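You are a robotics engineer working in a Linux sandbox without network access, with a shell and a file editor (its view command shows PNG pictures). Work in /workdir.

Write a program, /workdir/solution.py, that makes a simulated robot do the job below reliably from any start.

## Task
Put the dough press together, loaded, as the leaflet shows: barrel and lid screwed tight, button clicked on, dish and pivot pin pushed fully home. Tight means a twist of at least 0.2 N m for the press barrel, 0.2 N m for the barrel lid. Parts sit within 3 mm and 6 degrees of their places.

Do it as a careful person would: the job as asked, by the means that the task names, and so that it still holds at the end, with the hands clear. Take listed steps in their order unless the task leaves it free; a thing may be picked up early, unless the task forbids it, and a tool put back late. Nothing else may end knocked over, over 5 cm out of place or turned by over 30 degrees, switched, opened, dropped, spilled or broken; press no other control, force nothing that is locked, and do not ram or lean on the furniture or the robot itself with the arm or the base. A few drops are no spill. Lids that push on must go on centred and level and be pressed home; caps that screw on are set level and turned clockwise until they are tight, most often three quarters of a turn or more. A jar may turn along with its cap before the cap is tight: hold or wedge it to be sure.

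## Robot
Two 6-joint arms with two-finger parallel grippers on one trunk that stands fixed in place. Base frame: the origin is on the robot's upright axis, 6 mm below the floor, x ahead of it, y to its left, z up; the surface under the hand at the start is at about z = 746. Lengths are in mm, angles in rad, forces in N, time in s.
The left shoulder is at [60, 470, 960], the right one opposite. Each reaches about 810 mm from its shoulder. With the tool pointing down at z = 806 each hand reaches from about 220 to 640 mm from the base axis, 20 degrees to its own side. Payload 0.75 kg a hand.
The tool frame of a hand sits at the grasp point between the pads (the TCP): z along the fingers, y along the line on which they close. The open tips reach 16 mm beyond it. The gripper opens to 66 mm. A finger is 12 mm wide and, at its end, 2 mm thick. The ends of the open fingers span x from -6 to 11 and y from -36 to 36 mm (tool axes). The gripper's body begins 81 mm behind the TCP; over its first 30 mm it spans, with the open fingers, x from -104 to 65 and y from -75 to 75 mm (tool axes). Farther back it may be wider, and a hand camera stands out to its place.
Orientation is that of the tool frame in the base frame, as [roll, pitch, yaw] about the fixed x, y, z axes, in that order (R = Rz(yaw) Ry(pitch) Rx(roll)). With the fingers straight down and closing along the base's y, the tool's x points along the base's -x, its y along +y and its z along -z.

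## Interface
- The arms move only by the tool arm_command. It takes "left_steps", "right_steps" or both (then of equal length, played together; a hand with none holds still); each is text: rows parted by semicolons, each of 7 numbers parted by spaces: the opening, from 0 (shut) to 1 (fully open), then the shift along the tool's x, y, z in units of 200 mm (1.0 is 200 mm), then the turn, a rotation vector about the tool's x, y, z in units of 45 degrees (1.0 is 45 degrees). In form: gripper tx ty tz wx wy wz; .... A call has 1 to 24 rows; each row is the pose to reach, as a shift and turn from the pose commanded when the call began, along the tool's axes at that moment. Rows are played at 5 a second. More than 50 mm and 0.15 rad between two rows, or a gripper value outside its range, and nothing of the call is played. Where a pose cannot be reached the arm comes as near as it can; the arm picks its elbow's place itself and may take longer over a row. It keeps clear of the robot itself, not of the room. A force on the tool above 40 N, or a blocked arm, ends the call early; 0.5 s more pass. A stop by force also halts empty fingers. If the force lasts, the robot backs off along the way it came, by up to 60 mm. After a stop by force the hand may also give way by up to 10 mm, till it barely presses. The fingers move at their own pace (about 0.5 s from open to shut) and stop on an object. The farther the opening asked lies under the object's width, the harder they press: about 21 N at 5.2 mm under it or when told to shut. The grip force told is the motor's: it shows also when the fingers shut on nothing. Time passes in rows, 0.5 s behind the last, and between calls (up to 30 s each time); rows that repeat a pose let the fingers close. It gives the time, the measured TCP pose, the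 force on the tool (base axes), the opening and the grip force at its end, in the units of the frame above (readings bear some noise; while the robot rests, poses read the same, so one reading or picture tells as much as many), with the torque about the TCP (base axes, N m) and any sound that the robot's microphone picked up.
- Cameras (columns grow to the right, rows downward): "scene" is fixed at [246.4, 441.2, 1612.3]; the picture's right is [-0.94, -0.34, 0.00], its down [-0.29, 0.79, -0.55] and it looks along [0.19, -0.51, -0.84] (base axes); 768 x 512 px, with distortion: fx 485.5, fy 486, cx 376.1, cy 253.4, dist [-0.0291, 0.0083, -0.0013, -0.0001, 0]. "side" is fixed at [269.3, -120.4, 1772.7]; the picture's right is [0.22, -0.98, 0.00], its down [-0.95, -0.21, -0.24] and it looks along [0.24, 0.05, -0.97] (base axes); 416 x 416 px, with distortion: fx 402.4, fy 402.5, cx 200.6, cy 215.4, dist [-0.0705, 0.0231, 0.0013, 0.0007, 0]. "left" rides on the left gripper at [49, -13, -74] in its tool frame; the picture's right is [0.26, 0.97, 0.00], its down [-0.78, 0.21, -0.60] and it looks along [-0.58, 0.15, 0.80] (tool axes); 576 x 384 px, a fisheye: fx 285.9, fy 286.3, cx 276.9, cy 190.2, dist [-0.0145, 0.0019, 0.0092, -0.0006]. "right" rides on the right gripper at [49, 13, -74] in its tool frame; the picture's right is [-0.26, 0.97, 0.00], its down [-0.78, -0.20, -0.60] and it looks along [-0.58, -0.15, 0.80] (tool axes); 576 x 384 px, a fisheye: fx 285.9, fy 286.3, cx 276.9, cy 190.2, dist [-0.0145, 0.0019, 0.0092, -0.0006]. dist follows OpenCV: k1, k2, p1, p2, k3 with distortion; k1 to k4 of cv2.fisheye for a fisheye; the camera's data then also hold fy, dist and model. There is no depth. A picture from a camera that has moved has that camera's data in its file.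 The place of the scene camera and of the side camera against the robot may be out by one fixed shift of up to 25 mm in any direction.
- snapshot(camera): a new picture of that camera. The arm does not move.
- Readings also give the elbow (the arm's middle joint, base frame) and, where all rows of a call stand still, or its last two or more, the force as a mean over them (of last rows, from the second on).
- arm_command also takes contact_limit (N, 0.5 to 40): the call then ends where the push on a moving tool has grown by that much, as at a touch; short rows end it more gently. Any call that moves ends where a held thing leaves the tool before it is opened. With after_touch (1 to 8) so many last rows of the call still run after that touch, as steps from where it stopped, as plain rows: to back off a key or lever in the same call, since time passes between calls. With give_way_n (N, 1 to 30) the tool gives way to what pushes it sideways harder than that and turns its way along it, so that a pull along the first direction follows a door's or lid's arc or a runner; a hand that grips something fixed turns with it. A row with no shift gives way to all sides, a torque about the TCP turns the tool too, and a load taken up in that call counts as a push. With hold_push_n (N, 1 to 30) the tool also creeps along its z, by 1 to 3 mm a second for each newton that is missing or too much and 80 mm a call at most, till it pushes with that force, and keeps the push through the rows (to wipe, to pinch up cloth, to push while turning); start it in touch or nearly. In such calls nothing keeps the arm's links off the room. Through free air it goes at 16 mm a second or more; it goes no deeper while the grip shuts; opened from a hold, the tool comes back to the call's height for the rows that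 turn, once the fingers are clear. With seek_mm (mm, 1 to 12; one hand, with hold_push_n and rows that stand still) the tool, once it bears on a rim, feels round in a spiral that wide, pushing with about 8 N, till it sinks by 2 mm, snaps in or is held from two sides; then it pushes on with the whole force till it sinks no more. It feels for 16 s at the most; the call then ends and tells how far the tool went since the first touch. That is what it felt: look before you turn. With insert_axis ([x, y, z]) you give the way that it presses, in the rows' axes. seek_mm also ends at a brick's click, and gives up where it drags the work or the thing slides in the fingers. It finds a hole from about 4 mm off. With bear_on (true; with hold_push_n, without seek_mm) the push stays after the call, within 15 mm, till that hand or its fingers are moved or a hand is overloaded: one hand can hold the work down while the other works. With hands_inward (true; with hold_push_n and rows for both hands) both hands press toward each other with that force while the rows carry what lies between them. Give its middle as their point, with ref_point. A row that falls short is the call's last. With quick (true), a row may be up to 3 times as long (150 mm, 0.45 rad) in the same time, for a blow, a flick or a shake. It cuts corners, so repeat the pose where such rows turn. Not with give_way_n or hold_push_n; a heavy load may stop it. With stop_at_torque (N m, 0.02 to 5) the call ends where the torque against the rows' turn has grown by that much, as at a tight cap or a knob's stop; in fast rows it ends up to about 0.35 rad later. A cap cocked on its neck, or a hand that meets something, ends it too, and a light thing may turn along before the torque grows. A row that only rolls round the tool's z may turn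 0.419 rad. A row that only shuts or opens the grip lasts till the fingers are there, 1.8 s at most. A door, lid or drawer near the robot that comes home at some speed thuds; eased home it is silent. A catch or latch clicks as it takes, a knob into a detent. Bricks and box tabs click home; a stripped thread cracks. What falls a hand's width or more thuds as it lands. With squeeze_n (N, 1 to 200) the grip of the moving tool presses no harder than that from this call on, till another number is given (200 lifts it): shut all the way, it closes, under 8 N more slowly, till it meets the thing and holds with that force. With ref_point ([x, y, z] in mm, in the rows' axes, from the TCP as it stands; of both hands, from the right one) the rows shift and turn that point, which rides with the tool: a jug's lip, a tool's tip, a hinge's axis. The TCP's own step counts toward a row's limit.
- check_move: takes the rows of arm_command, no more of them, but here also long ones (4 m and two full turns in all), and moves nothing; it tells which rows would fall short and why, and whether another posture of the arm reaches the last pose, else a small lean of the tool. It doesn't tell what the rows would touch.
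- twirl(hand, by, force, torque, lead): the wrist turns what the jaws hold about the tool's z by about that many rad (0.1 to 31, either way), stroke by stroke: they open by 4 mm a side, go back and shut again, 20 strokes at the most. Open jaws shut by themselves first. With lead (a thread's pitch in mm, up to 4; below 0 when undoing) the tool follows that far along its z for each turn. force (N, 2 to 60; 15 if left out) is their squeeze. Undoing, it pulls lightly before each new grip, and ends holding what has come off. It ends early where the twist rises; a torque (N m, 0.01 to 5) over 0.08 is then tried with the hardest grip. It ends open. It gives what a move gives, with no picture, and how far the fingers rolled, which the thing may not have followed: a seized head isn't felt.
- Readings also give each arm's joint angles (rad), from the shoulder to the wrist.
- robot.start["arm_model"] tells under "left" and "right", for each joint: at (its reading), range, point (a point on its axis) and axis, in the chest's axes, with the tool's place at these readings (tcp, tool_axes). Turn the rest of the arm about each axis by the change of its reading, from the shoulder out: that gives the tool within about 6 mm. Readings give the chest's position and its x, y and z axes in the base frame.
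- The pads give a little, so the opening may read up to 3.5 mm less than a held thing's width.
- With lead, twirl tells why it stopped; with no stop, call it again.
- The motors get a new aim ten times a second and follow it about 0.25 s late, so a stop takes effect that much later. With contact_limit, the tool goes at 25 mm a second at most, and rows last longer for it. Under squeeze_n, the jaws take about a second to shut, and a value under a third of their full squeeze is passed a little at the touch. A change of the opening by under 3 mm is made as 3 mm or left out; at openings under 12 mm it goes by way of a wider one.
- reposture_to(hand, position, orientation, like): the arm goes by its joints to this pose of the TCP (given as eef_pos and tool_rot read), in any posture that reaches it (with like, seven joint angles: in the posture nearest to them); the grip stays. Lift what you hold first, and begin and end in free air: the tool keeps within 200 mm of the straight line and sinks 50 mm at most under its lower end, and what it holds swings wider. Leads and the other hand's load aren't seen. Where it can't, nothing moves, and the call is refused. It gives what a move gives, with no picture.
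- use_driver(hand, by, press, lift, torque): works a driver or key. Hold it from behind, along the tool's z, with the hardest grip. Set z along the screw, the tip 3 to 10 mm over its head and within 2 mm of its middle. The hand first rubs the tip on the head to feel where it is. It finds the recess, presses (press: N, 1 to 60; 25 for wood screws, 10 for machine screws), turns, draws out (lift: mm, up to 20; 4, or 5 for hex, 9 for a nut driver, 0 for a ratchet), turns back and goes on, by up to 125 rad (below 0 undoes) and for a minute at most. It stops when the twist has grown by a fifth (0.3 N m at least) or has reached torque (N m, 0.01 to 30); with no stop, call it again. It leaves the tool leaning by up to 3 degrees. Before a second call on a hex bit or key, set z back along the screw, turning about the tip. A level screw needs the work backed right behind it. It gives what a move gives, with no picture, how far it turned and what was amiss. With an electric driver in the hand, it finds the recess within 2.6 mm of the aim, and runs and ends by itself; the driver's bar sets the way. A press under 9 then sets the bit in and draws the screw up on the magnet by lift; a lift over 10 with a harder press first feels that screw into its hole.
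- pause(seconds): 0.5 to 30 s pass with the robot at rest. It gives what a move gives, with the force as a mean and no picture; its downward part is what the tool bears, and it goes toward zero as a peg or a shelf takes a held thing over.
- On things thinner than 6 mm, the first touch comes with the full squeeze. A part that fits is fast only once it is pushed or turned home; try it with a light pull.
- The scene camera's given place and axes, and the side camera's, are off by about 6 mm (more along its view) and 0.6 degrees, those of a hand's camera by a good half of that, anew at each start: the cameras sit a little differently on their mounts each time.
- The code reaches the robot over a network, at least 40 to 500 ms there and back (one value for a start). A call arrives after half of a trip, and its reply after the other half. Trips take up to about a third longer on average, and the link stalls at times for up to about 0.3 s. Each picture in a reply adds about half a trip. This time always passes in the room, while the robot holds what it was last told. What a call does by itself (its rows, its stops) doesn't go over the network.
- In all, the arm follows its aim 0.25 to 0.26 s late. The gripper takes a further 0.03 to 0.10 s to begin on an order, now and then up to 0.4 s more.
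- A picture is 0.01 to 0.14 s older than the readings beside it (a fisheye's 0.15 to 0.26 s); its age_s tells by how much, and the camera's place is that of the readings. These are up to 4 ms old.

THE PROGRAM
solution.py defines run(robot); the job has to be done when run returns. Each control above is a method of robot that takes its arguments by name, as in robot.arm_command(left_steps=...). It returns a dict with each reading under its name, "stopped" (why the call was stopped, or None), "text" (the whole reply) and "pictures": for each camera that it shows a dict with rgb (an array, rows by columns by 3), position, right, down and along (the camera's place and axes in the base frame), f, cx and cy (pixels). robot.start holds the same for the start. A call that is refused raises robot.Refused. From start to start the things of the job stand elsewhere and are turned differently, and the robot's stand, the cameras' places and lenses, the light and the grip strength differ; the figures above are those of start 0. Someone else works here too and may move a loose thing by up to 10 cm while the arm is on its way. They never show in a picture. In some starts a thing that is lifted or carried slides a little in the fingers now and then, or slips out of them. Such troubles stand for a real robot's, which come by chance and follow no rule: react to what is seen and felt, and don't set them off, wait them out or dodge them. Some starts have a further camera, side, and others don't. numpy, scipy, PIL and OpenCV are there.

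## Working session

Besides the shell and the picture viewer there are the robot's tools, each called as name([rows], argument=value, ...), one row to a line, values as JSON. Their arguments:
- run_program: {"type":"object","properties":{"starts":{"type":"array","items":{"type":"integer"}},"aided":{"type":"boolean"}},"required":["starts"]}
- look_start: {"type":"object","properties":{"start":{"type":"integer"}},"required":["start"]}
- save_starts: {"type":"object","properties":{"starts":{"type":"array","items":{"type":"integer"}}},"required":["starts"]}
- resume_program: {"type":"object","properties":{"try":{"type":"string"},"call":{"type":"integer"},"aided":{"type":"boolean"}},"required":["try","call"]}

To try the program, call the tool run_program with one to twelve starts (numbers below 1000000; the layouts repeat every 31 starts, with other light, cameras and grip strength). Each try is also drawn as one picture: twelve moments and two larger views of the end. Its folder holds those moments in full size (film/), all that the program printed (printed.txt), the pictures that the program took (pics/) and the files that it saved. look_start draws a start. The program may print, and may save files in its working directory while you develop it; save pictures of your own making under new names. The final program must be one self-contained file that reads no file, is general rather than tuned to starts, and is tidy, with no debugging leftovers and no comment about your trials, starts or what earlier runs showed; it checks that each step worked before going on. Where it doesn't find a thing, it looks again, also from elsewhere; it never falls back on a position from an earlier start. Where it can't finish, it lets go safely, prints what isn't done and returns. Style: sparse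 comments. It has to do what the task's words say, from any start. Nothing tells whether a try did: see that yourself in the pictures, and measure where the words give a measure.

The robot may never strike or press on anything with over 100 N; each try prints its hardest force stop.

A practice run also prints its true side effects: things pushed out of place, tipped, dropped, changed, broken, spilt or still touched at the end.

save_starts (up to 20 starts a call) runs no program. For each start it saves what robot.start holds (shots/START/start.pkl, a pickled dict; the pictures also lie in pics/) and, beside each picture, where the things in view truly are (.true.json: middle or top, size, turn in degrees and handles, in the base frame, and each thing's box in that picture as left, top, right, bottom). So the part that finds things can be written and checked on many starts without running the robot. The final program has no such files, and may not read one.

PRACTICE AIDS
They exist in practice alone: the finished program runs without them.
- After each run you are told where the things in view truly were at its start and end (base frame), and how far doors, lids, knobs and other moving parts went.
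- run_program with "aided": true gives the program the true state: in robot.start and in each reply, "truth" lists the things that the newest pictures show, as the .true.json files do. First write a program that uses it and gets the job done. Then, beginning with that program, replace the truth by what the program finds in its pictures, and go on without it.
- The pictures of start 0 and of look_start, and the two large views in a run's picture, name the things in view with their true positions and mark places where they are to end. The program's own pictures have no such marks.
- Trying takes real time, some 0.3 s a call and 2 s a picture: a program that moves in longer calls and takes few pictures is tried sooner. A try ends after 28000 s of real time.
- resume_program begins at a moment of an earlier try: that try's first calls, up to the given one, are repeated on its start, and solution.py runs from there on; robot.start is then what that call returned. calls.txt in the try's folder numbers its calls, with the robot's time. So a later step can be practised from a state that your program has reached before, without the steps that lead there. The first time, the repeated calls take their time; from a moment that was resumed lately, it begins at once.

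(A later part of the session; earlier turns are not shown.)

```bash
cd /workdir && cp keep/final_076.py solution.py && ls && ls src dev tools
```

```text
dev
keep
pics
runs
shots
solution.py
src
start0
tools
v
dev:
__pycache__
body.py
buttons.py
catches.py
dent.py
dough.py
doughs.py
doughs2.py
e1.py
e2.py
e3.py
edge0.py
fake.py
finals.py
fit_err.py
fit_finger.py
fit_parts.py
fit_stand.py
fric.py
gold.py
helds.py
holds.py
judge.py
knocks.py
leaf.pkl
lev.py
levers.py
lifts.py
lint.py
map_goal.py
mounts.py
mounts2.py
movers.py
old_shapes.py
payload.py
pins.py
plan_all.py
r60.py
refit.py
reseen.py
resurvey.py
roll.py
sag.py
seens.py
selfhit.py
shifted.py
shoves.py
stand0.pkl
stiff.py
strokes.sh
sv.py
t1.py
t2.py
t3.py
t_asm.py
t_body.py
t_but.py
t_detect.py
t_drop.py
t_fault.py
t_fault2.py
t_id.py
t_leaf.py
t_parts.py
t_run.py
t_search.py
t_stand.py
t_survey.py
unwrap.py
vis0.py
vis_seat.py
x.py

src:
a_math.py
b_solids.py
c_hand.py
d_track.py
e_arm.py
f_calibration.py
g_parts.py
h_bench.py
i_sight.py
ia_survey.py
j_handling.py
k_steps.py
l_stand.py
m_run.py
y_debug.py

tools:
L.py
build.py
ed.py
fit_finger.py
jq.py
lay.py
mont.py
pr.py
press.py
scores.py
show.py
slips.py
sum.py
zbias.py
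```

```bash
cd /workdir && cat src/k_steps.py && cat dev/t_drop.py
```

```text
# ---------------------------------------------------------------- fitting a part to the press

SEATS = {DISH: shift(0, -23.6, 16.1), DIE: shift(z=65.3), BARREL: shift(z=100), DOUGH: shift(z=80), PLUNGER: shift(z=120.5),
         LID: shift(z=131.7), BUTTON: shift(z=169.3), LEVER: PIVOT @ inv(LEVER_HOLE), PIN: PIVOT @ rz(np.pi / 2) @ shift(-5)}
# Offsets from the seat, in the stand's frame: where the part is brought to, where it meets the press, where it is let go.
WAYS = {thing: np.outer(heights, UP) for thing, heights in (
    (DIE, (34, 4, 0)), (BARREL, (48, 18, 4)), (DOUGH, (88, 58, 36)), (PLUNGER, (48, 18, 0)), (LID, (76, 46, 5)),
    (BUTTON, (39, 9, 0)))}
WAYS[DISH] = np.array([(0, -78, 38), (0, -66, 3), (0, -18, -2)])
WAYS[LEVER] = np.array([(-36, 0, 30), (-22, 0, 6), (0, 0, 6)])
WAYS[PIN] = np.array([(0, -55, 20), (0, -34, 0), (0, 0, 0)])
POKES = {DISH: pinches((0, -62, 11), (90, 270), TILTS[:3]), BUTTON: pinches((0, 0, 21), range(0, 360, 15), TILTS[:2]),
         PIN: pinches((-32, 0, 0), [0], TILTS[1:6])}
INWARD, CLEAR = np.array([0., 1., 0.]), 65 * UP
MIDWAY = np.array([320, 0])


def seating(bench, thing):
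    """Gives a function of arm and grasp that tells the cost and the tool pose of seating the part; and the least cost."""
    ends = [end for end in (np.eye(4), FLIP) if end[2, 2] not in bench.wrong_ends[-1:]] if thing is BARREL else [np.eye(4)]
    seats, way = np.concatenate([bench.stand @ SEATS[thing] @ end @ thing.twins for end in ends]), WAYS[thing] @ bench.stand[:3, :3].T
    known = {(arm, id(grasp)): best_tool(bench, arm, thing, grasp, seats, way) for arm in bench.arms for grasp in thing.grasps}
    return lambda arm, grasp: known[arm, id(grasp)], min(map(first, known.values()))


def handy(bench, thing):
    """What a spot on the table should be like to bring the part from there to its seat, at once or after a new grip."""
    def onward(arm, grasp):
        extra = min(seated(arm, other)[0] + 5 * (other is not grasp) for other in thing.grasps) - least
        return 2 * extra if extra < 10 else np.inf

    seated, least = seating(bench, thing)
    return [(LANE, bench.stand)] * (DISH not in bench.fitted), MIDWAY + bench.whim, onward if least < np.inf else None


def put_by(bench, arm):
    set_down(bench, arm, find_spot(bench, arm.held, [(0, arm, carrying(arm, np.eye(4)))], *handy(bench, arm.held))[1])


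def fetch(bench, thing):
    """Picks the part up with a grasp that suits its seat, if need be by way of a better place on the table.

    Gives the arm, and the seat turned as suits that arm.
    """
    seated, least = seating(bench, thing)
    for patience in (4, 8, 16, 99, 99):
        takes = grips(bench, thing, bench.loose[thing])
        cost, *take = min(((cost + 2 * seated(*take[:2])[0], *take) for cost, *take in takes), key=first, default=[np.inf])
        if cost < 2 * least + patience:
            arm, grasp, _ = take
            note('FETCH', thing.name, arm.side, 'tilt', deg(np.arctan2(grasp[2, 0], -grasp[2, 2])), 'cost', cost, 'seat', seated(arm, grasp)[0], least)  #D
            pick(bench, thing, *take)
            return arm, inv(bench.stand) @ seated(arm, grasp)[1] @ inv(grasp)
        try:
            if takes:
                set_aside(bench, thing, *handy(bench, thing))
            else:
                draw_nearer(bench, thing)
        except Blocked:
            if cost == np.inf or thing not in bench.loose:
                raise
    raise Blocked(f'no way to bring the {thing.name} to its place')


def sight(bench, arm):
    """Measures the held part and the press in one picture; gives the stand's pose as this arm must take it here."""
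    view = View(bench, arm)
    if arm.held:
        view.find_held()
    for spread in ((1.5, 1.5, 1.5, .35, .35, .35), (6, 6, 2, .4, .4, 4)):
        fit = view.find_press(spread)
        if fit.score > .5:
            return fit.world
    raise Trouble('the stand is not where it was')


def line_up(bench, arm, seat):
    """Brings the held part to rest just short of where it meets the press; gives the tool pose that would seat it."""
    start, entry, end = WAYS[arm.held]
    back = unit(entry - end)
    bench.travel(arm, carrying(arm, bench.stand @ moved(seat, start)))
    arm.haven = carrying(arm, bench.stand @ moved(seat, entry + 14 * back))
    arm.glide(arm.haven, 6, .6)
    for gap in (9, 4):
        stand = sight(bench, arm)
        arm.glide(carrying(arm, stand @ moved(seat, entry + gap * back)), 2, .6)
    arm.glide(carrying(arm, stand @ moved(seat, entry + 2 * back)), 2, .6)
    arm.seat = seat
    tell(arm.held)  #D
    return carrying(arm, stand @ seat)


def slide_in(bench, arm, seat, way, slack, *feeding):
    """Feeds the held part in sideways; gives the tool pose that seats it, wherever the stand has been pushed to by then."""
    if not feed(arm, moved(line_up(bench, arm, seat), WAYS[arm.held][2]), way, *feeding):
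        raise Trouble(f'the {arm.held.name} does not go in')
    view = View(bench, arm)
    fit = max((view.find_press((spread, spread, 2, .4, .4, spread / 2)) for spread in (2, 10)), key=lambda fit: fit.merit)
    tool = carrying(arm, fit.world @ seat)
    note('DEPTH', arm.held.name, (tool - arm.tool())[:3, 3] @ way, fit.score)  #D
    if fit.score < .5 or (tool - arm.tool())[:3, 3] @ way > slack:
        raise Trouble(f'the stand gave way to the {arm.held.name}')
    return tool


def press_home(arm, way, firmness, most, push=0):
    """Pushes on till the tool stays firmness mm behind its aim."""
    start = arm.tool(arm.aim)
    for depth in np.arange(2.5, most, 2.5):
        aim = moved(start, way * depth)
        if arm.solve(aim) is None or -arm.glide(aim, 2, push=way * push) @ way > firmness:
            break


@contextlib.contextmanager
def poking(bench, thing, way, short):
    """Sets an arm's fingertips before a part that is up to short mm from its seat, and takes them away afterwards."""
    offsets = np.array([30 * UP, 0 * UP, 8 * way]) - (short + 8) * way
    seats, passed = [bench.stand @ SEATS[thing]], offsets @ bench.stand[:3, :3].T
    cost, arm, touch = min(((best_tool(bench, arm, thing, touch, seats, passed)[0], arm, touch)
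                            for arm, touch in itertools.product(bench.arms, POKES[thing])), key=first)
    if cost == np.inf:
        raise Blocked(f'the {thing.name} is out of reach')
    arm.opening, touch = OPEN / 2, SEATS[thing] @ touch
    bench.travel(arm, bench.stand @ moved(touch, offsets[0]))
    stand, arm.opening = sight(bench, arm), thing.width / 3
    for offset in (offsets[1] + 12 * UP, offsets[1], -3 * way):
        arm.glide(stand @ moved(touch, offset), 4, .3)
    yield arm
    arm.glide(stand @ moved(touch, -8 * way), 4)
    arm.glide(arm.haven, 10, .3)


def inspect(bench, thing, spread, tilts=(50, 40, 30)):
    """Looks at a fitted part from beside the column; gives its pose in the stand's frame."""
    def askew(arm, azimuth):
        return abs(np.cos(arm.bearing(bench.stand[:, 3]) + rad(azimuth) - heading(bench.stand))) + abs(azimuth) / 100

    def seen(view, stand, wider=1):
        fit = view.find(thing.shape, view.camera @ stand @ seat, np.multiply(spread, wider), frame(seat.T, thing.middle), [thing])
        return fit.score, inv(stand) @ fit.pose, view, stand

    seat, sides = bench.fitted[thing], sorted(itertools.product(bench.arms, (0, -20, 20, -40, 40)), key=lambda side: askew(*side))
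    views = (view for tilt in tilts for arm, azimuth in sides
             for view in views_of(bench, place(bench.stand @ seat, thing.middle), [(azimuth, tilt, 200)], [arm]))
    finds = []
    for view in itertools.islice(views, 3):
        stand = view.find(STAND.shape, bench.stand, (4, 4, 2, .4, .4, 4), shift(20, 0, 60), [STAND])
        if stand.score > .55:
            bench.calibration.disturb(2, .03)
            bench.calibration.update(view.arm, stand)
            finds.append(seen(view, stand.pose))
            if finds[-1][0] > .65:
                break
    if not finds:
        raise Trouble('the stand is not where it was')
    score, pose, *_ = max(finds, key=first)
    note('SEEN', thing.name, place(pose - seat, thing.middle), deg(untwist(pose @ inv(seat))[3:]), score); tell(thing, STAND)  #D
    if score < .45:
        unfit(bench, thing, max((seen(*find[2:], wider=4) for find in finds), key=first)[1])
    return pose


def offset_seen(bench, thing, *looks):
    return place(inspect(bench, thing, *looks) - bench.fitted[thing], thing.middle)


def unfit(bench, thing, pose):
    bench.loose[thing] = bench.stand @ pose
    note('UNFIT', place(pose, thing.middle), deg(untwist(pose @ inv(bench.fitted[thing]))[3:]))  #D
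    del bench.fitted[thing]
    raise Trouble(f'the {thing.name} is not in its place')


def let_go(bench, arm, seat, way=None):
    thing = arm.held
    bench.fitted[thing] = seat @ rz(heading(arm.grasp @ arm.hold) if thing is DIE else 0)
    release(arm, thing.opening, way)
    tell(thing)  #D


def lower(bench, thing, *depths):
    """Sets a round part down along the press's axis, unless it is there already."""
    if thing not in bench.fitted:
        arm, seat = fetch(bench, thing)
        if not feed(arm, line_up(bench, arm, seat), -UP, 0 * UP, *depths) and thing is not DIE:
            raise Trouble(f'the {thing.name} does not go in')
        let_go(bench, arm, seat, CLEAR)


def screwing(bench, height):
    """The cost, the arm and the tool's pose in the stand's frame halfway through a stroke."""
    options = [(arm, aimed(UP * height, rad(azimuth), 0)) for arm in bench.arms for azimuth in (0, 180)]
    return min(((strain(arm, bench.stand @ moved(rz(rad([40, -40, 0])) @ tool, np.outer([0, 0, 30], UP))).max(), arm, tool)
                for arm, tool in options), key=first)


def tighten(arm):
    """Raises the twist little by little; tells whether it became high or stayed so."""
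    twists = []
    for least in (-1, 0, .1, .15, .2, .2, .2):
        arm.send([arm.order + np.eye(6)[5] * .03] * 2)
        twists.append(arm.torque)
        if not least < arm.torque < .45:
            break
    note('TIGHTEN', np.array(twists), arm.width)  #D
    return arm.torque >= .45 or min(twists[-3:]) > .32


def rise_of(bench, thing):
    return offset_seen(bench, thing, (1, 1, 5, 1, 1, .1))[2]


def screw(bench, thing):
    """Turns a part clockwise, in strokes that keep the fingers off the column; tells whether it came tight."""
    seat, rise = bench.fitted[thing], np.clip(rise_of(bench, thing), 0, 9)
    _, arm, middle = screwing(bench, place(seat, thing.points)[:, 2].max() + 7)
    arm.opening = OPEN
    bench.travel(arm, bench.stand @ shift(z=rise + 30) @ middle)
    arm.glide(bench.stand @ shift(z=rise + 22) @ middle, 5, .4)
    try:
        bench.fitted[thing] = moved(seat, rise * UP)
        start, tight = sight(bench, arm) @ rz(rad(40)) @ middle, False
    finally:
        bench.fitted[thing] = seat
    arm.glide(shift(z=rise + 10) @ start, 12, .4)
    for stroke in range(15):
        arm.settle(shift(z=max(rise - stroke / 2, 0)) @ start, 14)
        arm.grip(0)
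        if not thing.fills(arm.width):
            raise Trouble(f'the grip missed the {thing.name}')
        try:
            arm.follow([arm.aim + np.eye(6)[5] * rad(angle) for angle in range(4, 73, 4)], stop_at_torque=.24)
            note('stroke', arm.torque, arm.width)  #D
            tight = arm.torque > .2 and tighten(arm)
        except Stopped:
            tight = tighten(arm)
        tell(thing, STAND)  #D
        if tight:
            break
        arm.relax()
        arm.grip(OPEN)
        arm.recover()
    release(arm, OPEN, CLEAR)
    if tight and rise_of(bench, thing) > 1.5:
        raise Trouble(f'the {thing.name} is not screwed home')
    return tight


# ---------------------------------------------------------------- the steps of the leaflet

def dish_is_home(bench, within):
    _, along, up = offset_seen(bench, DISH, (2, 6, 1, .5, .5, 2), (15, 28, 5, 40))
    return abs(along) < within and up < 3


def slide_dish_in(bench):
    if DISH not in bench.fitted:
        arm, seat = fetch(bench, DISH)
        tool = line_up(bench, arm, seat)
        for offset in ((0, -54, -2), WAYS[DISH][2]):
            arm.glide(moved(tool, bench.stand[:3, :3] @ offset), 4)
        let_go(bench, arm, seat)
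    for firmness in (4, 7, 10):
        with poking(bench, DISH, INWARD, 22) as arm:
            press_home(arm, bench.stand[:3, 1], firmness, 2 * firmness + 8)
        if dish_is_home(bench, 1.3):
            return
    raise Trouble('the dish does not go home')


def seat_die(bench):
    lower(bench, DIE, 1.5, 2)
    offset = offset_seen(bench, DIE, (1.5, 1.5, 2, 1.5, 1.5, 20), (12, 22, 2))
    if norm(offset) > 2.5:
        unfit(bench, DIE, moved(bench.fitted[DIE], offset))


def screw_barrel_on(bench):
    """Only one end takes the thread; where the barrel slides right down or turns freely, it is turned over."""
    for _ in range(3):
        if BARREL not in bench.fitted:
            arm, seat = fetch(bench, BARREL)
            tool, foot = line_up(bench, arm, seat), -38 * seat[2, 2] * UP
            if not feed(arm, tool, -UP, foot, 2.5, 12):
                raise Trouble('the barrel does not go on')
            if (arm.tool() - tool)[2, 3] < 3 and len(bench.wrong_ends) != 1 and feed(arm, arm.haven, UP, foot, 6):
                bench.wrong_ends.append(np.sign(seat[2, 2]))
                put_by(bench, arm)
                continue
            let_go(bench, arm, seat)
        if screw(bench, BARREL):
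            return
        seat = bench.fitted.pop(BARREL)
        bench.loose[BARREL] = bench.stand @ seat
        bench.wrong_ends.append(np.sign(seat[2, 2]))
    raise Trouble('the barrel does not come tight')


def load_dough(bench):
    """The roll is let go halfway in, since the fingers do not fit into the barrel."""
    lower(bench, DOUGH, 41, 48, 4.5)
    inspect(bench, DOUGH, (2, 2, 3, 1, 1, .1), (-5, 6, 16))


def insert_plunger(bench):
    lower(bench, PLUNGER, 4, 7)
    offset = offset_seen(bench, PLUNGER, (1, 1, 8, 2, 2, .1))
    if offset[2] > 8:
        unfit(bench, PLUNGER, moved(bench.fitted[PLUNGER], offset))


def screw_lid_on(bench):
    lower(bench, LID, 7.5, 9)
    if not screw(bench, LID):
        raise Trouble('the lid does not come tight')


def click_button_on(bench):
    """The push goes through the dough, which bears a brief one without a dent."""
    def clicked():
        return any('snap' in arm.heard for arm in bench.arms)

    lower(bench, BUTTON, 4, 5.5)
    inspect(bench, BUTTON, (1.5, 1.5, 3, 2, 2, .1))
    with poking(bench, BUTTON, -UP, 5) as arm:
        for depth, rows in ((32, 1), (39, 1), (46, 1), (46, 2), (46, 3)):
            if not clicked():
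                arm.jab(-depth * UP, rows)
                note('JAB', depth, arm.heard); tell(PLUNGER)  #D
    if not clicked():
        raise Trouble('the button does not click')


def rolling(bench, pose):
    """The cost, half the turn and the grip with which the lever can be twisted by its round rod."""
    rods = pinches((-46, 0, 0), (0, 180), TILTS, -2)
    return min(((cost + best_tool(bench, arm, LEVER, grasp, [pose @ roll @ roll])[0], roll, arm, grasp, tool) for roll in rx(rad([-34, 34]))
                for cost, arm, grasp, tool in grips(bench, LEVER, pose, [roll.T @ rod for rod in rods])
                if arm.line(tool, pose @ roll @ roll @ grasp, 8)), key=first, default=[np.inf])


def roll_lever_over(bench, arm):
    """Lays the held lever down where there is room, and stands it on a narrow face."""
    spots = (spot for spot in free_spots(bench, LEVER, [], MIDWAY + bench.whim)
             if best_tool(bench, arm, LEVER, inv(arm.hold), [spot])[0] < 8 and rolling(bench, spot)[0] < 12)
    spot = min(itertools.islice(spots, 6), key=lambda spot: rolling(bench, spot)[0], default=None)
    if spot is None:
        raise Blocked('the lever cannot be rolled over')
    _, roll, roller, grasp, tool = rolling(bench, spot)
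    set_down(bench, arm, spot)
    take_hold(bench, LEVER, roller, grasp, tool)
    for turn in (roll, roll @ roll):
        roller.glide(shift(z=3) @ bench.loose[LEVER] @ turn @ grasp)
    release(roller, 24)


def fetch_lever(bench):
    for _ in range(3):
        arm, seat = fetch(bench, LEVER)
        if not holds_lever_flat(arm):
            return arm, seat
        roll_lever_over(bench, arm)
    raise Trouble('the lever lies on its side')


def lay_lever_in(bench):
    if LEVER not in bench.fitted:
        (arm, seat), way = fetch_lever(bench), bench.stand[:3, 0]
        tool = slide_in(bench, arm, seat, way, 12, (96, 0, 0), 4, 8, 3.6)
        for along in range(3, 15, 2):
            if -arm.glide(moved(tool, along * way + 4 * UP), 2) @ way > 1.5:
                break
            tell(LEVER)  #D
        for more, height in ((.5, 2), (.5, 0), (-.5, -3)):
            arm.glide(moved(tool, (along + more) * way + height * UP), 2)
            tell(LEVER)  #D
        let_go(bench, arm, seat)
    pose = inspect(bench, LEVER, (3, .7, 2, .3, 2, 1))
    if norm((pose @ LEVER_HOLE - PIVOT)[::2, 3]) > 2.5:
        unfit(bench, LEVER, pose)


def push_pin_home(bench):
    way = bench.stand[:3, 1]
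    if PIN not in bench.fitted:
        arm, seat = fetch(bench, PIN)
        slide_in(bench, arm, seat, way, 18, (25, 0, 0), 1, 3, 4.5, 5)
        let_go(bench, arm, seat, 20 * UP - 20 * way)
    for briskness in (0, 18, 26):
        short = -offset_seen(bench, PIN, (1, 6, .8, 2, .1, 4), (5, 18, 30))[1]
        if short < 1:
            return
        with poking(bench, PIN, INWARD, short) as arm:
            if briskness:
                arm.jab(way * briskness, 3)
            else:
                press_home(arm, way, 4, 8, 12)
    raise Trouble('the pin does not go home')


def check_dish(bench):
    """The work on the press can shake the dish out a little."""
    if DISH not in bench.fitted or not dish_is_home(bench, 1.7):
        slide_dish_in(bench)
KINDS = [(37, 4, 0), (3, 4, 0), (15, 4, 0), (37, 1.5, 0), (37, 4, 6), (26, 4, 0)]
def load_dough(bench):
    def true():
        bench.robot.snapshot(camera='left'); t = TRUTH['dough roll']
        return np.r_[t['centre'], t['yaw'], t['tilt']]
    arm, seat = fetch(bench, DOUGH)
    spot = shift(390, 240, bench.table); set_down(bench, arm, best_tool(bench, arm, DOUGH, arm.grasp, spot @ SPINS)[1] @ inv(arm.grasp))
    for n in range(36):
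        height, squeeze, g = KINDS[n % len(KINDS)]
        DOUGH.squeeze, grasp = squeeze, DOUGH.grasps[g]
        pick(bench, DOUGH, arm, grasp, best_tool(bench, arm, DOUGH, grasp, bench.loose[DOUGH] @ SPINS)[1])
        tool = carrying(arm, best_tool(bench, arm, DOUGH, grasp, spot @ SPINS)[1] @ inv(grasp))
        arm.settle(shift(z=height) @ tool)
        arm.relax(); a = true(); w = arm.width
        arm.grip(61); b = true()
        level = rz(heading(tool))[:3, :3]
        note('DROP', height, squeeze, g, 'w', w, 'shift', ((b - a)[:3] @ level).round(1), 'yaw', b[3] - a[3], 'tilt', a[4], b[4], 'pad', place(inv(arm.hold), PAD[:3, 3]).round(1))
        bench.loose[DOUGH] = shift(*(spot[:3, 3] + (b - a)[:3] * [1, 1, 0]))
        arm.held = None
        arm.glide(shift(z=45) @ tool, 12)
for k in list(STEPS)[5:]: del STEPS[k]
def _once(bench, f=load_dough):
    try: f(bench)
    except Exception as e: note('ERR', repr(e), where(e))
STEPS['the dough'] = _once; del STEPS['the barrel']
```

```bash
cd /workdir && grep DROP runs/077*/out.txt | cut -c1-200; cat dev/doughs2.py; cat dev/t_run.py
```

```text
258 DROP 37 4 0 w 38.90 shift [  0.   0. -33.] yaw 0.00 tilt 0.00 0.00 pad [ 3.7  0.2 33.8]
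272 DROP 3 4 0 w 39.20 shift [ 0.  0. -1.] yaw 0.00 tilt 0.00 0.00 pad [-0.2  0.2 31.9]
286 DROP 15 4 0 w 38.70 shift [ -0.5   0.9 -12. ] yaw -1.00 tilt 0.00 0.00 pad [-0.8  0.2 31.2]
300 DROP 37 1.50 0 w 41.20 shift [  0.   0. -35.] yaw -1.00 tilt 0.00 0.00 pad [ 0.   0.2 32.4]
314 DROP 37 4 6 w 39.10 shift [  1.4  -0.4 -33. ] yaw 0.00 tilt 0.00 0.00 pad [-0.1  0.2 33.3]
328 DROP 26 4 0 w 39.20 shift [  0.   0. -24.] yaw 0.00 tilt 0.00 0.00 pad [-1.   0.2 32.4]
344 DROP 37 4 0 w 38.70 shift [  5.   -0.6 -35. ] yaw 0.00 tilt 0.00 0.00 pad [ 0.3  0.2 33.7]
358 DROP 3 4 0 w 39.20 shift [ 0.  0. -1.] yaw 0.00 tilt 0.00 0.00 pad [-0.2  0.2 32.1]
372 DROP 15 4 0 w 38.90 shift [  0.   0. -13.] yaw 0.00 tilt 0.00 0.00 pad [-0.3  0.2 32.3]
386 DROP 37 1.50 0 w 41.60 shift [  0.9   0.5 -34. ] yaw 0.00 tilt 0.00 0.00 pad [-0.9  0.2 32.9]
400 DROP 37 4 6 w 38.90 shift [ -1.    1.7 -34. ] yaw 0.00 tilt 1.00 0.00 pad [-0.8  0.2 31.7]
414 DROP 26 4 0 w 39.20 shift [  0.   0. -24.] yaw 0.00 tilt 0.00 0.00 pad [-2.7  0.2 30.7]
428 DROP 37 4 0 w 38.90 shift [  7.9   2.3 -34. ] yaw 3.00 tilt 0.00 0.00 pad [-0.6  0.2 31.4]
442 DROP 3 4 0 w 39.10 shift [ 0.9  0.5 -1. ] yaw 0.00 tilt 0.00 0.00 pad [-0.5  0.2 33. ]
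456 DROP 15 4 0 w 38.90 shift [  0.9   0.5 -12. ] yaw -1.00 tilt 0.00 0.00 pad [-0.3  0.2 32.7]
470 DROP 37 1.50 0 w 40.00 shift [  0.   0. -36.] yaw 0.00 tilt 0.00 0.00 pad [ 0.3  0.2 33.7]
485 DROP 37 4 6 w 38.90 shift [  0.   0. -34.] yaw 0.00 tilt 0.00 0.00 pad [-0.3  0.2 31.8]
500 DROP 26 4 0 w 39.20 shift [  0.9   0.5 -23. ] yaw 0.00 tilt 0.00 0.00 pad [-1.2  0.2 32.9]
515 DROP 37 4 0 w 38.90 shift [  0.   0. -35.] yaw 0.00 tilt 0.00 0.00 pad [ 0.1  0.2 38.1]
529 DROP 3 4 0 w 38.90 shift [ 0.  0. -1.] yaw -1.00 tilt 0.00 0.00 pad [-0.2  0.2 33.2]
543 DROP 15 4 0 w 38.90 shift [  0.   0. -12.] yaw 0.00 tilt 0.00 0.00 pad [-0.4  0.2 31.7]
557 DROP 37 1.50 0 w 41.20 shift [ 10.5   3.8 -35. ] yaw 0.00 tilt 0.00 0.00 pad [-1.1  0.2 30.7]
572 DROP 37 4 6 w 38.90 shift [  0.9   0.5 -34. ] yaw 0.00 tilt 0.00 0.00 pad [-0.7  0.2 32.7]
587 DROP 26 4 0 w 39.20 shift [  1.4  -0.4 -24. ] yaw 0.00 tilt 0.00 0.00 pad [ 0.6  0.2 31.7]
602 DROP 37 4 0 w 38.90 shift [ -0.9  -0.5 -35. ] yaw 0.00 tilt 0.00 0.00 pad [-2.1  0.2 31.5]
616 DROP 3 4 0 w 39.20 shift [ 0.4  1.4 -1. ] yaw 0.00 tilt 0.00 0.00 pad [ 0.8  0.2 32.9]
630 DROP 15 4 0 w 38.70 shift [  7.2  -0.5 -12. ] yaw 0.00 tilt 0.00 0.00 pad [-0.4  0.2 31.8]
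644 DROP 37 1.50 0 w 41.20 shift [  0.   0. -36.] yaw 0.00 tilt 0.00 0.00 pad [-1.5  0.2 32.7]
659 DROP 37 4 6 w 38.70 shift [ -5.1  -5.2 -34. ] yaw 3.00 tilt 0.00 0.00 pad [-2.2  0.2 30.6]
673 DROP 26 4 0 w 39.20 shift [  5.3   0.8 -24. ] yaw 0.00 tilt 0.00 0.00 pad [-0.5  0.2 32.6]
687 DROP 37 4 0 w 38.90 shift [  1.9  -1.2 -36. ] yaw -2.00 tilt 0.00 0.00 pad [ 0.8  0.2 34.5]
import sys,re; sys.path.insert(0,'/workdir/tools')
from L import *
ALL=[]
for d in sorted(sum((glob.glob('/workdir/runs/'+g) for g in sys.argv[1].split(',')),[])):
    run=d.split('/')[-1]; rows=[]; held=[]
    for l in log(run):
        if l[0]!='move': continue
        r=l[5]; T={t['name']:t for t in r.get('truth',[])}
        if 'dough roll' in T and 'dough press stand' in T and 'press barrel' in T:
            t=T['dough roll']; p=np.array(t['centre'])-T['press barrel']['centre']
            if norm(p[:2])<8 and p[2]<66:
                if p[2]>4: R=rpose(r,l[1]); y=unit(R[:3,1]*[1,1,0]); x=np.cross(UP,y); tilt=deg(np.arcsin(R[:3,2]@x))
                (rows if p[2]<4 else held).append([p@x,p@y,p[2],t['tilt'],r[l[1]+'_gripper_width']])
    if rows:
        R=np.array(rows); H=np.array(held); ALL.append([tilt,*H[0,:2],*H[-2,:2],*H[-1,:5],*R[0,:2],*R[-40:,:2].mean(0)])
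A=np.array(ALL); print('tilt first(2) last(2) relaxed(x y z tilt w) fallen(2) end(2)'); print(A.mean(0)); print(A.std(0))
for n,a,b in (('feed',1,3),('relax',3,5),('fall',5,10),('later',10,12)): D=A[:,b:b+2]-A[:,a:a+2]; print(n,D.mean(0),D.std(0))
print(np.corrcoef(A[:,0],A[:,10])[0,1], np.corrcoef(A[:,8],norm(A[:,10:12]-A[:,5:7],axis=1))[0,1])
for lo,hi in ((-60,-17),(-17,-5),(-5,5),(5,17),(17,60)): k=(A[:,0]>lo)&(A[:,0]<=hi); print(lo,hi,k.sum(),A[k].mean(0) if k.any() else '')
import glob as _g
_run, _attempt, _Bench = run, attempt, Bench


def attempt(bench, step, *more):
    _attempt(bench, step, *more)
    bench.left.send([bench.left.order])
    names = lambda d: {t.name: p for t, p in d.items()}
    arms = [{k: v for k, v in vars(a).items() if k not in ('robot', 'reply', 'partner', 'held', 'picture')} for a in bench.arms]
    rest = {k: v for k, v in vars(bench).items() if k not in ('robot', 'arms', 'left', 'right', 'loose', 'fitted', 'calibration')}
    t = bench.left.reply['t']
    pickle.dump(dict(step=step.__name__, calls=CALLS[0], key=np.r_[bench.left.q, bench.right.q], t=t, arms=arms, loose=names(bench.loose), fitted=names(bench.fitted), rest=rest,
                     state=bench.calibration.state, cov=bench.calibration.covariance) | dict(rest=rest | dict(ground=(bench.ground.solid.ends, bench.ground.at))), open(f'cp_{CALLS[0]}_{step.__name__}.pkl', 'wb'))
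    note('CHECKPOINT', step.__name__, t, 'cpu', time.process_time()); save_log()


def run(robot):
    global Bench, wake
    robot = Counting(robot)
    if robot.start['t'] > 1:
        robot.start.setdefault('pictures', {})
        for s in ('left', 'right'):
            robot.start['pictures'][s] = pickle.load(open('/workdir/shots/0/start.pkl', 'rb'))['pictures'][s]
        bench = _Bench(robot); key = np.r_[bench.left.q, bench.right.q]
        cp = min((pickle.load(open(f, 'rb')) for f in _g.glob('/workdir/runs/*/cp_*.pkl') if open(f, 'rb').read(1)), key=lambda c: 100 * abs(c['key'] - key).max() + abs(c['t'] - robot.start['t']))
        note('RESUME', cp['step'], cp['t'], robot.start['t'], abs(cp['key'] - key).max() * 1000)
        by = {t.name: t for t in NAMES}; CALLS[0] = cp['calls']
        for a, d in zip(bench.arms, cp['arms']):
            vars(a).update(d); a.adrift = True
        cp['rest'].pop('either_end', 0); vars(bench).update(cp['rest']); bench.ground = Placed(Box('none', *bench.ground[0].T), bench.ground[1])
        bench.loose, bench.fitted = ({by[k]: v for k, v in cp[w].items()} for w in ('loose', 'fitted'))
        bench.calibration.state, bench.calibration.covariance = cp['state'], cp['cov']
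        Bench, wake = lambda robot: bench, lambda bench: None
        for name in list(STEPS):
            if STEPS.pop(name).__name__ == cp['step']: break
    try:
        _run(robot)
    except Exception as e:
        import traceback; note(traceback.format_exc()); print('FAILED', repr(e))
    if TRUTH:
        robot.snapshot(camera='scene'); note('FINAL'); tell(STAND, *SEATS)
    save_log()
```

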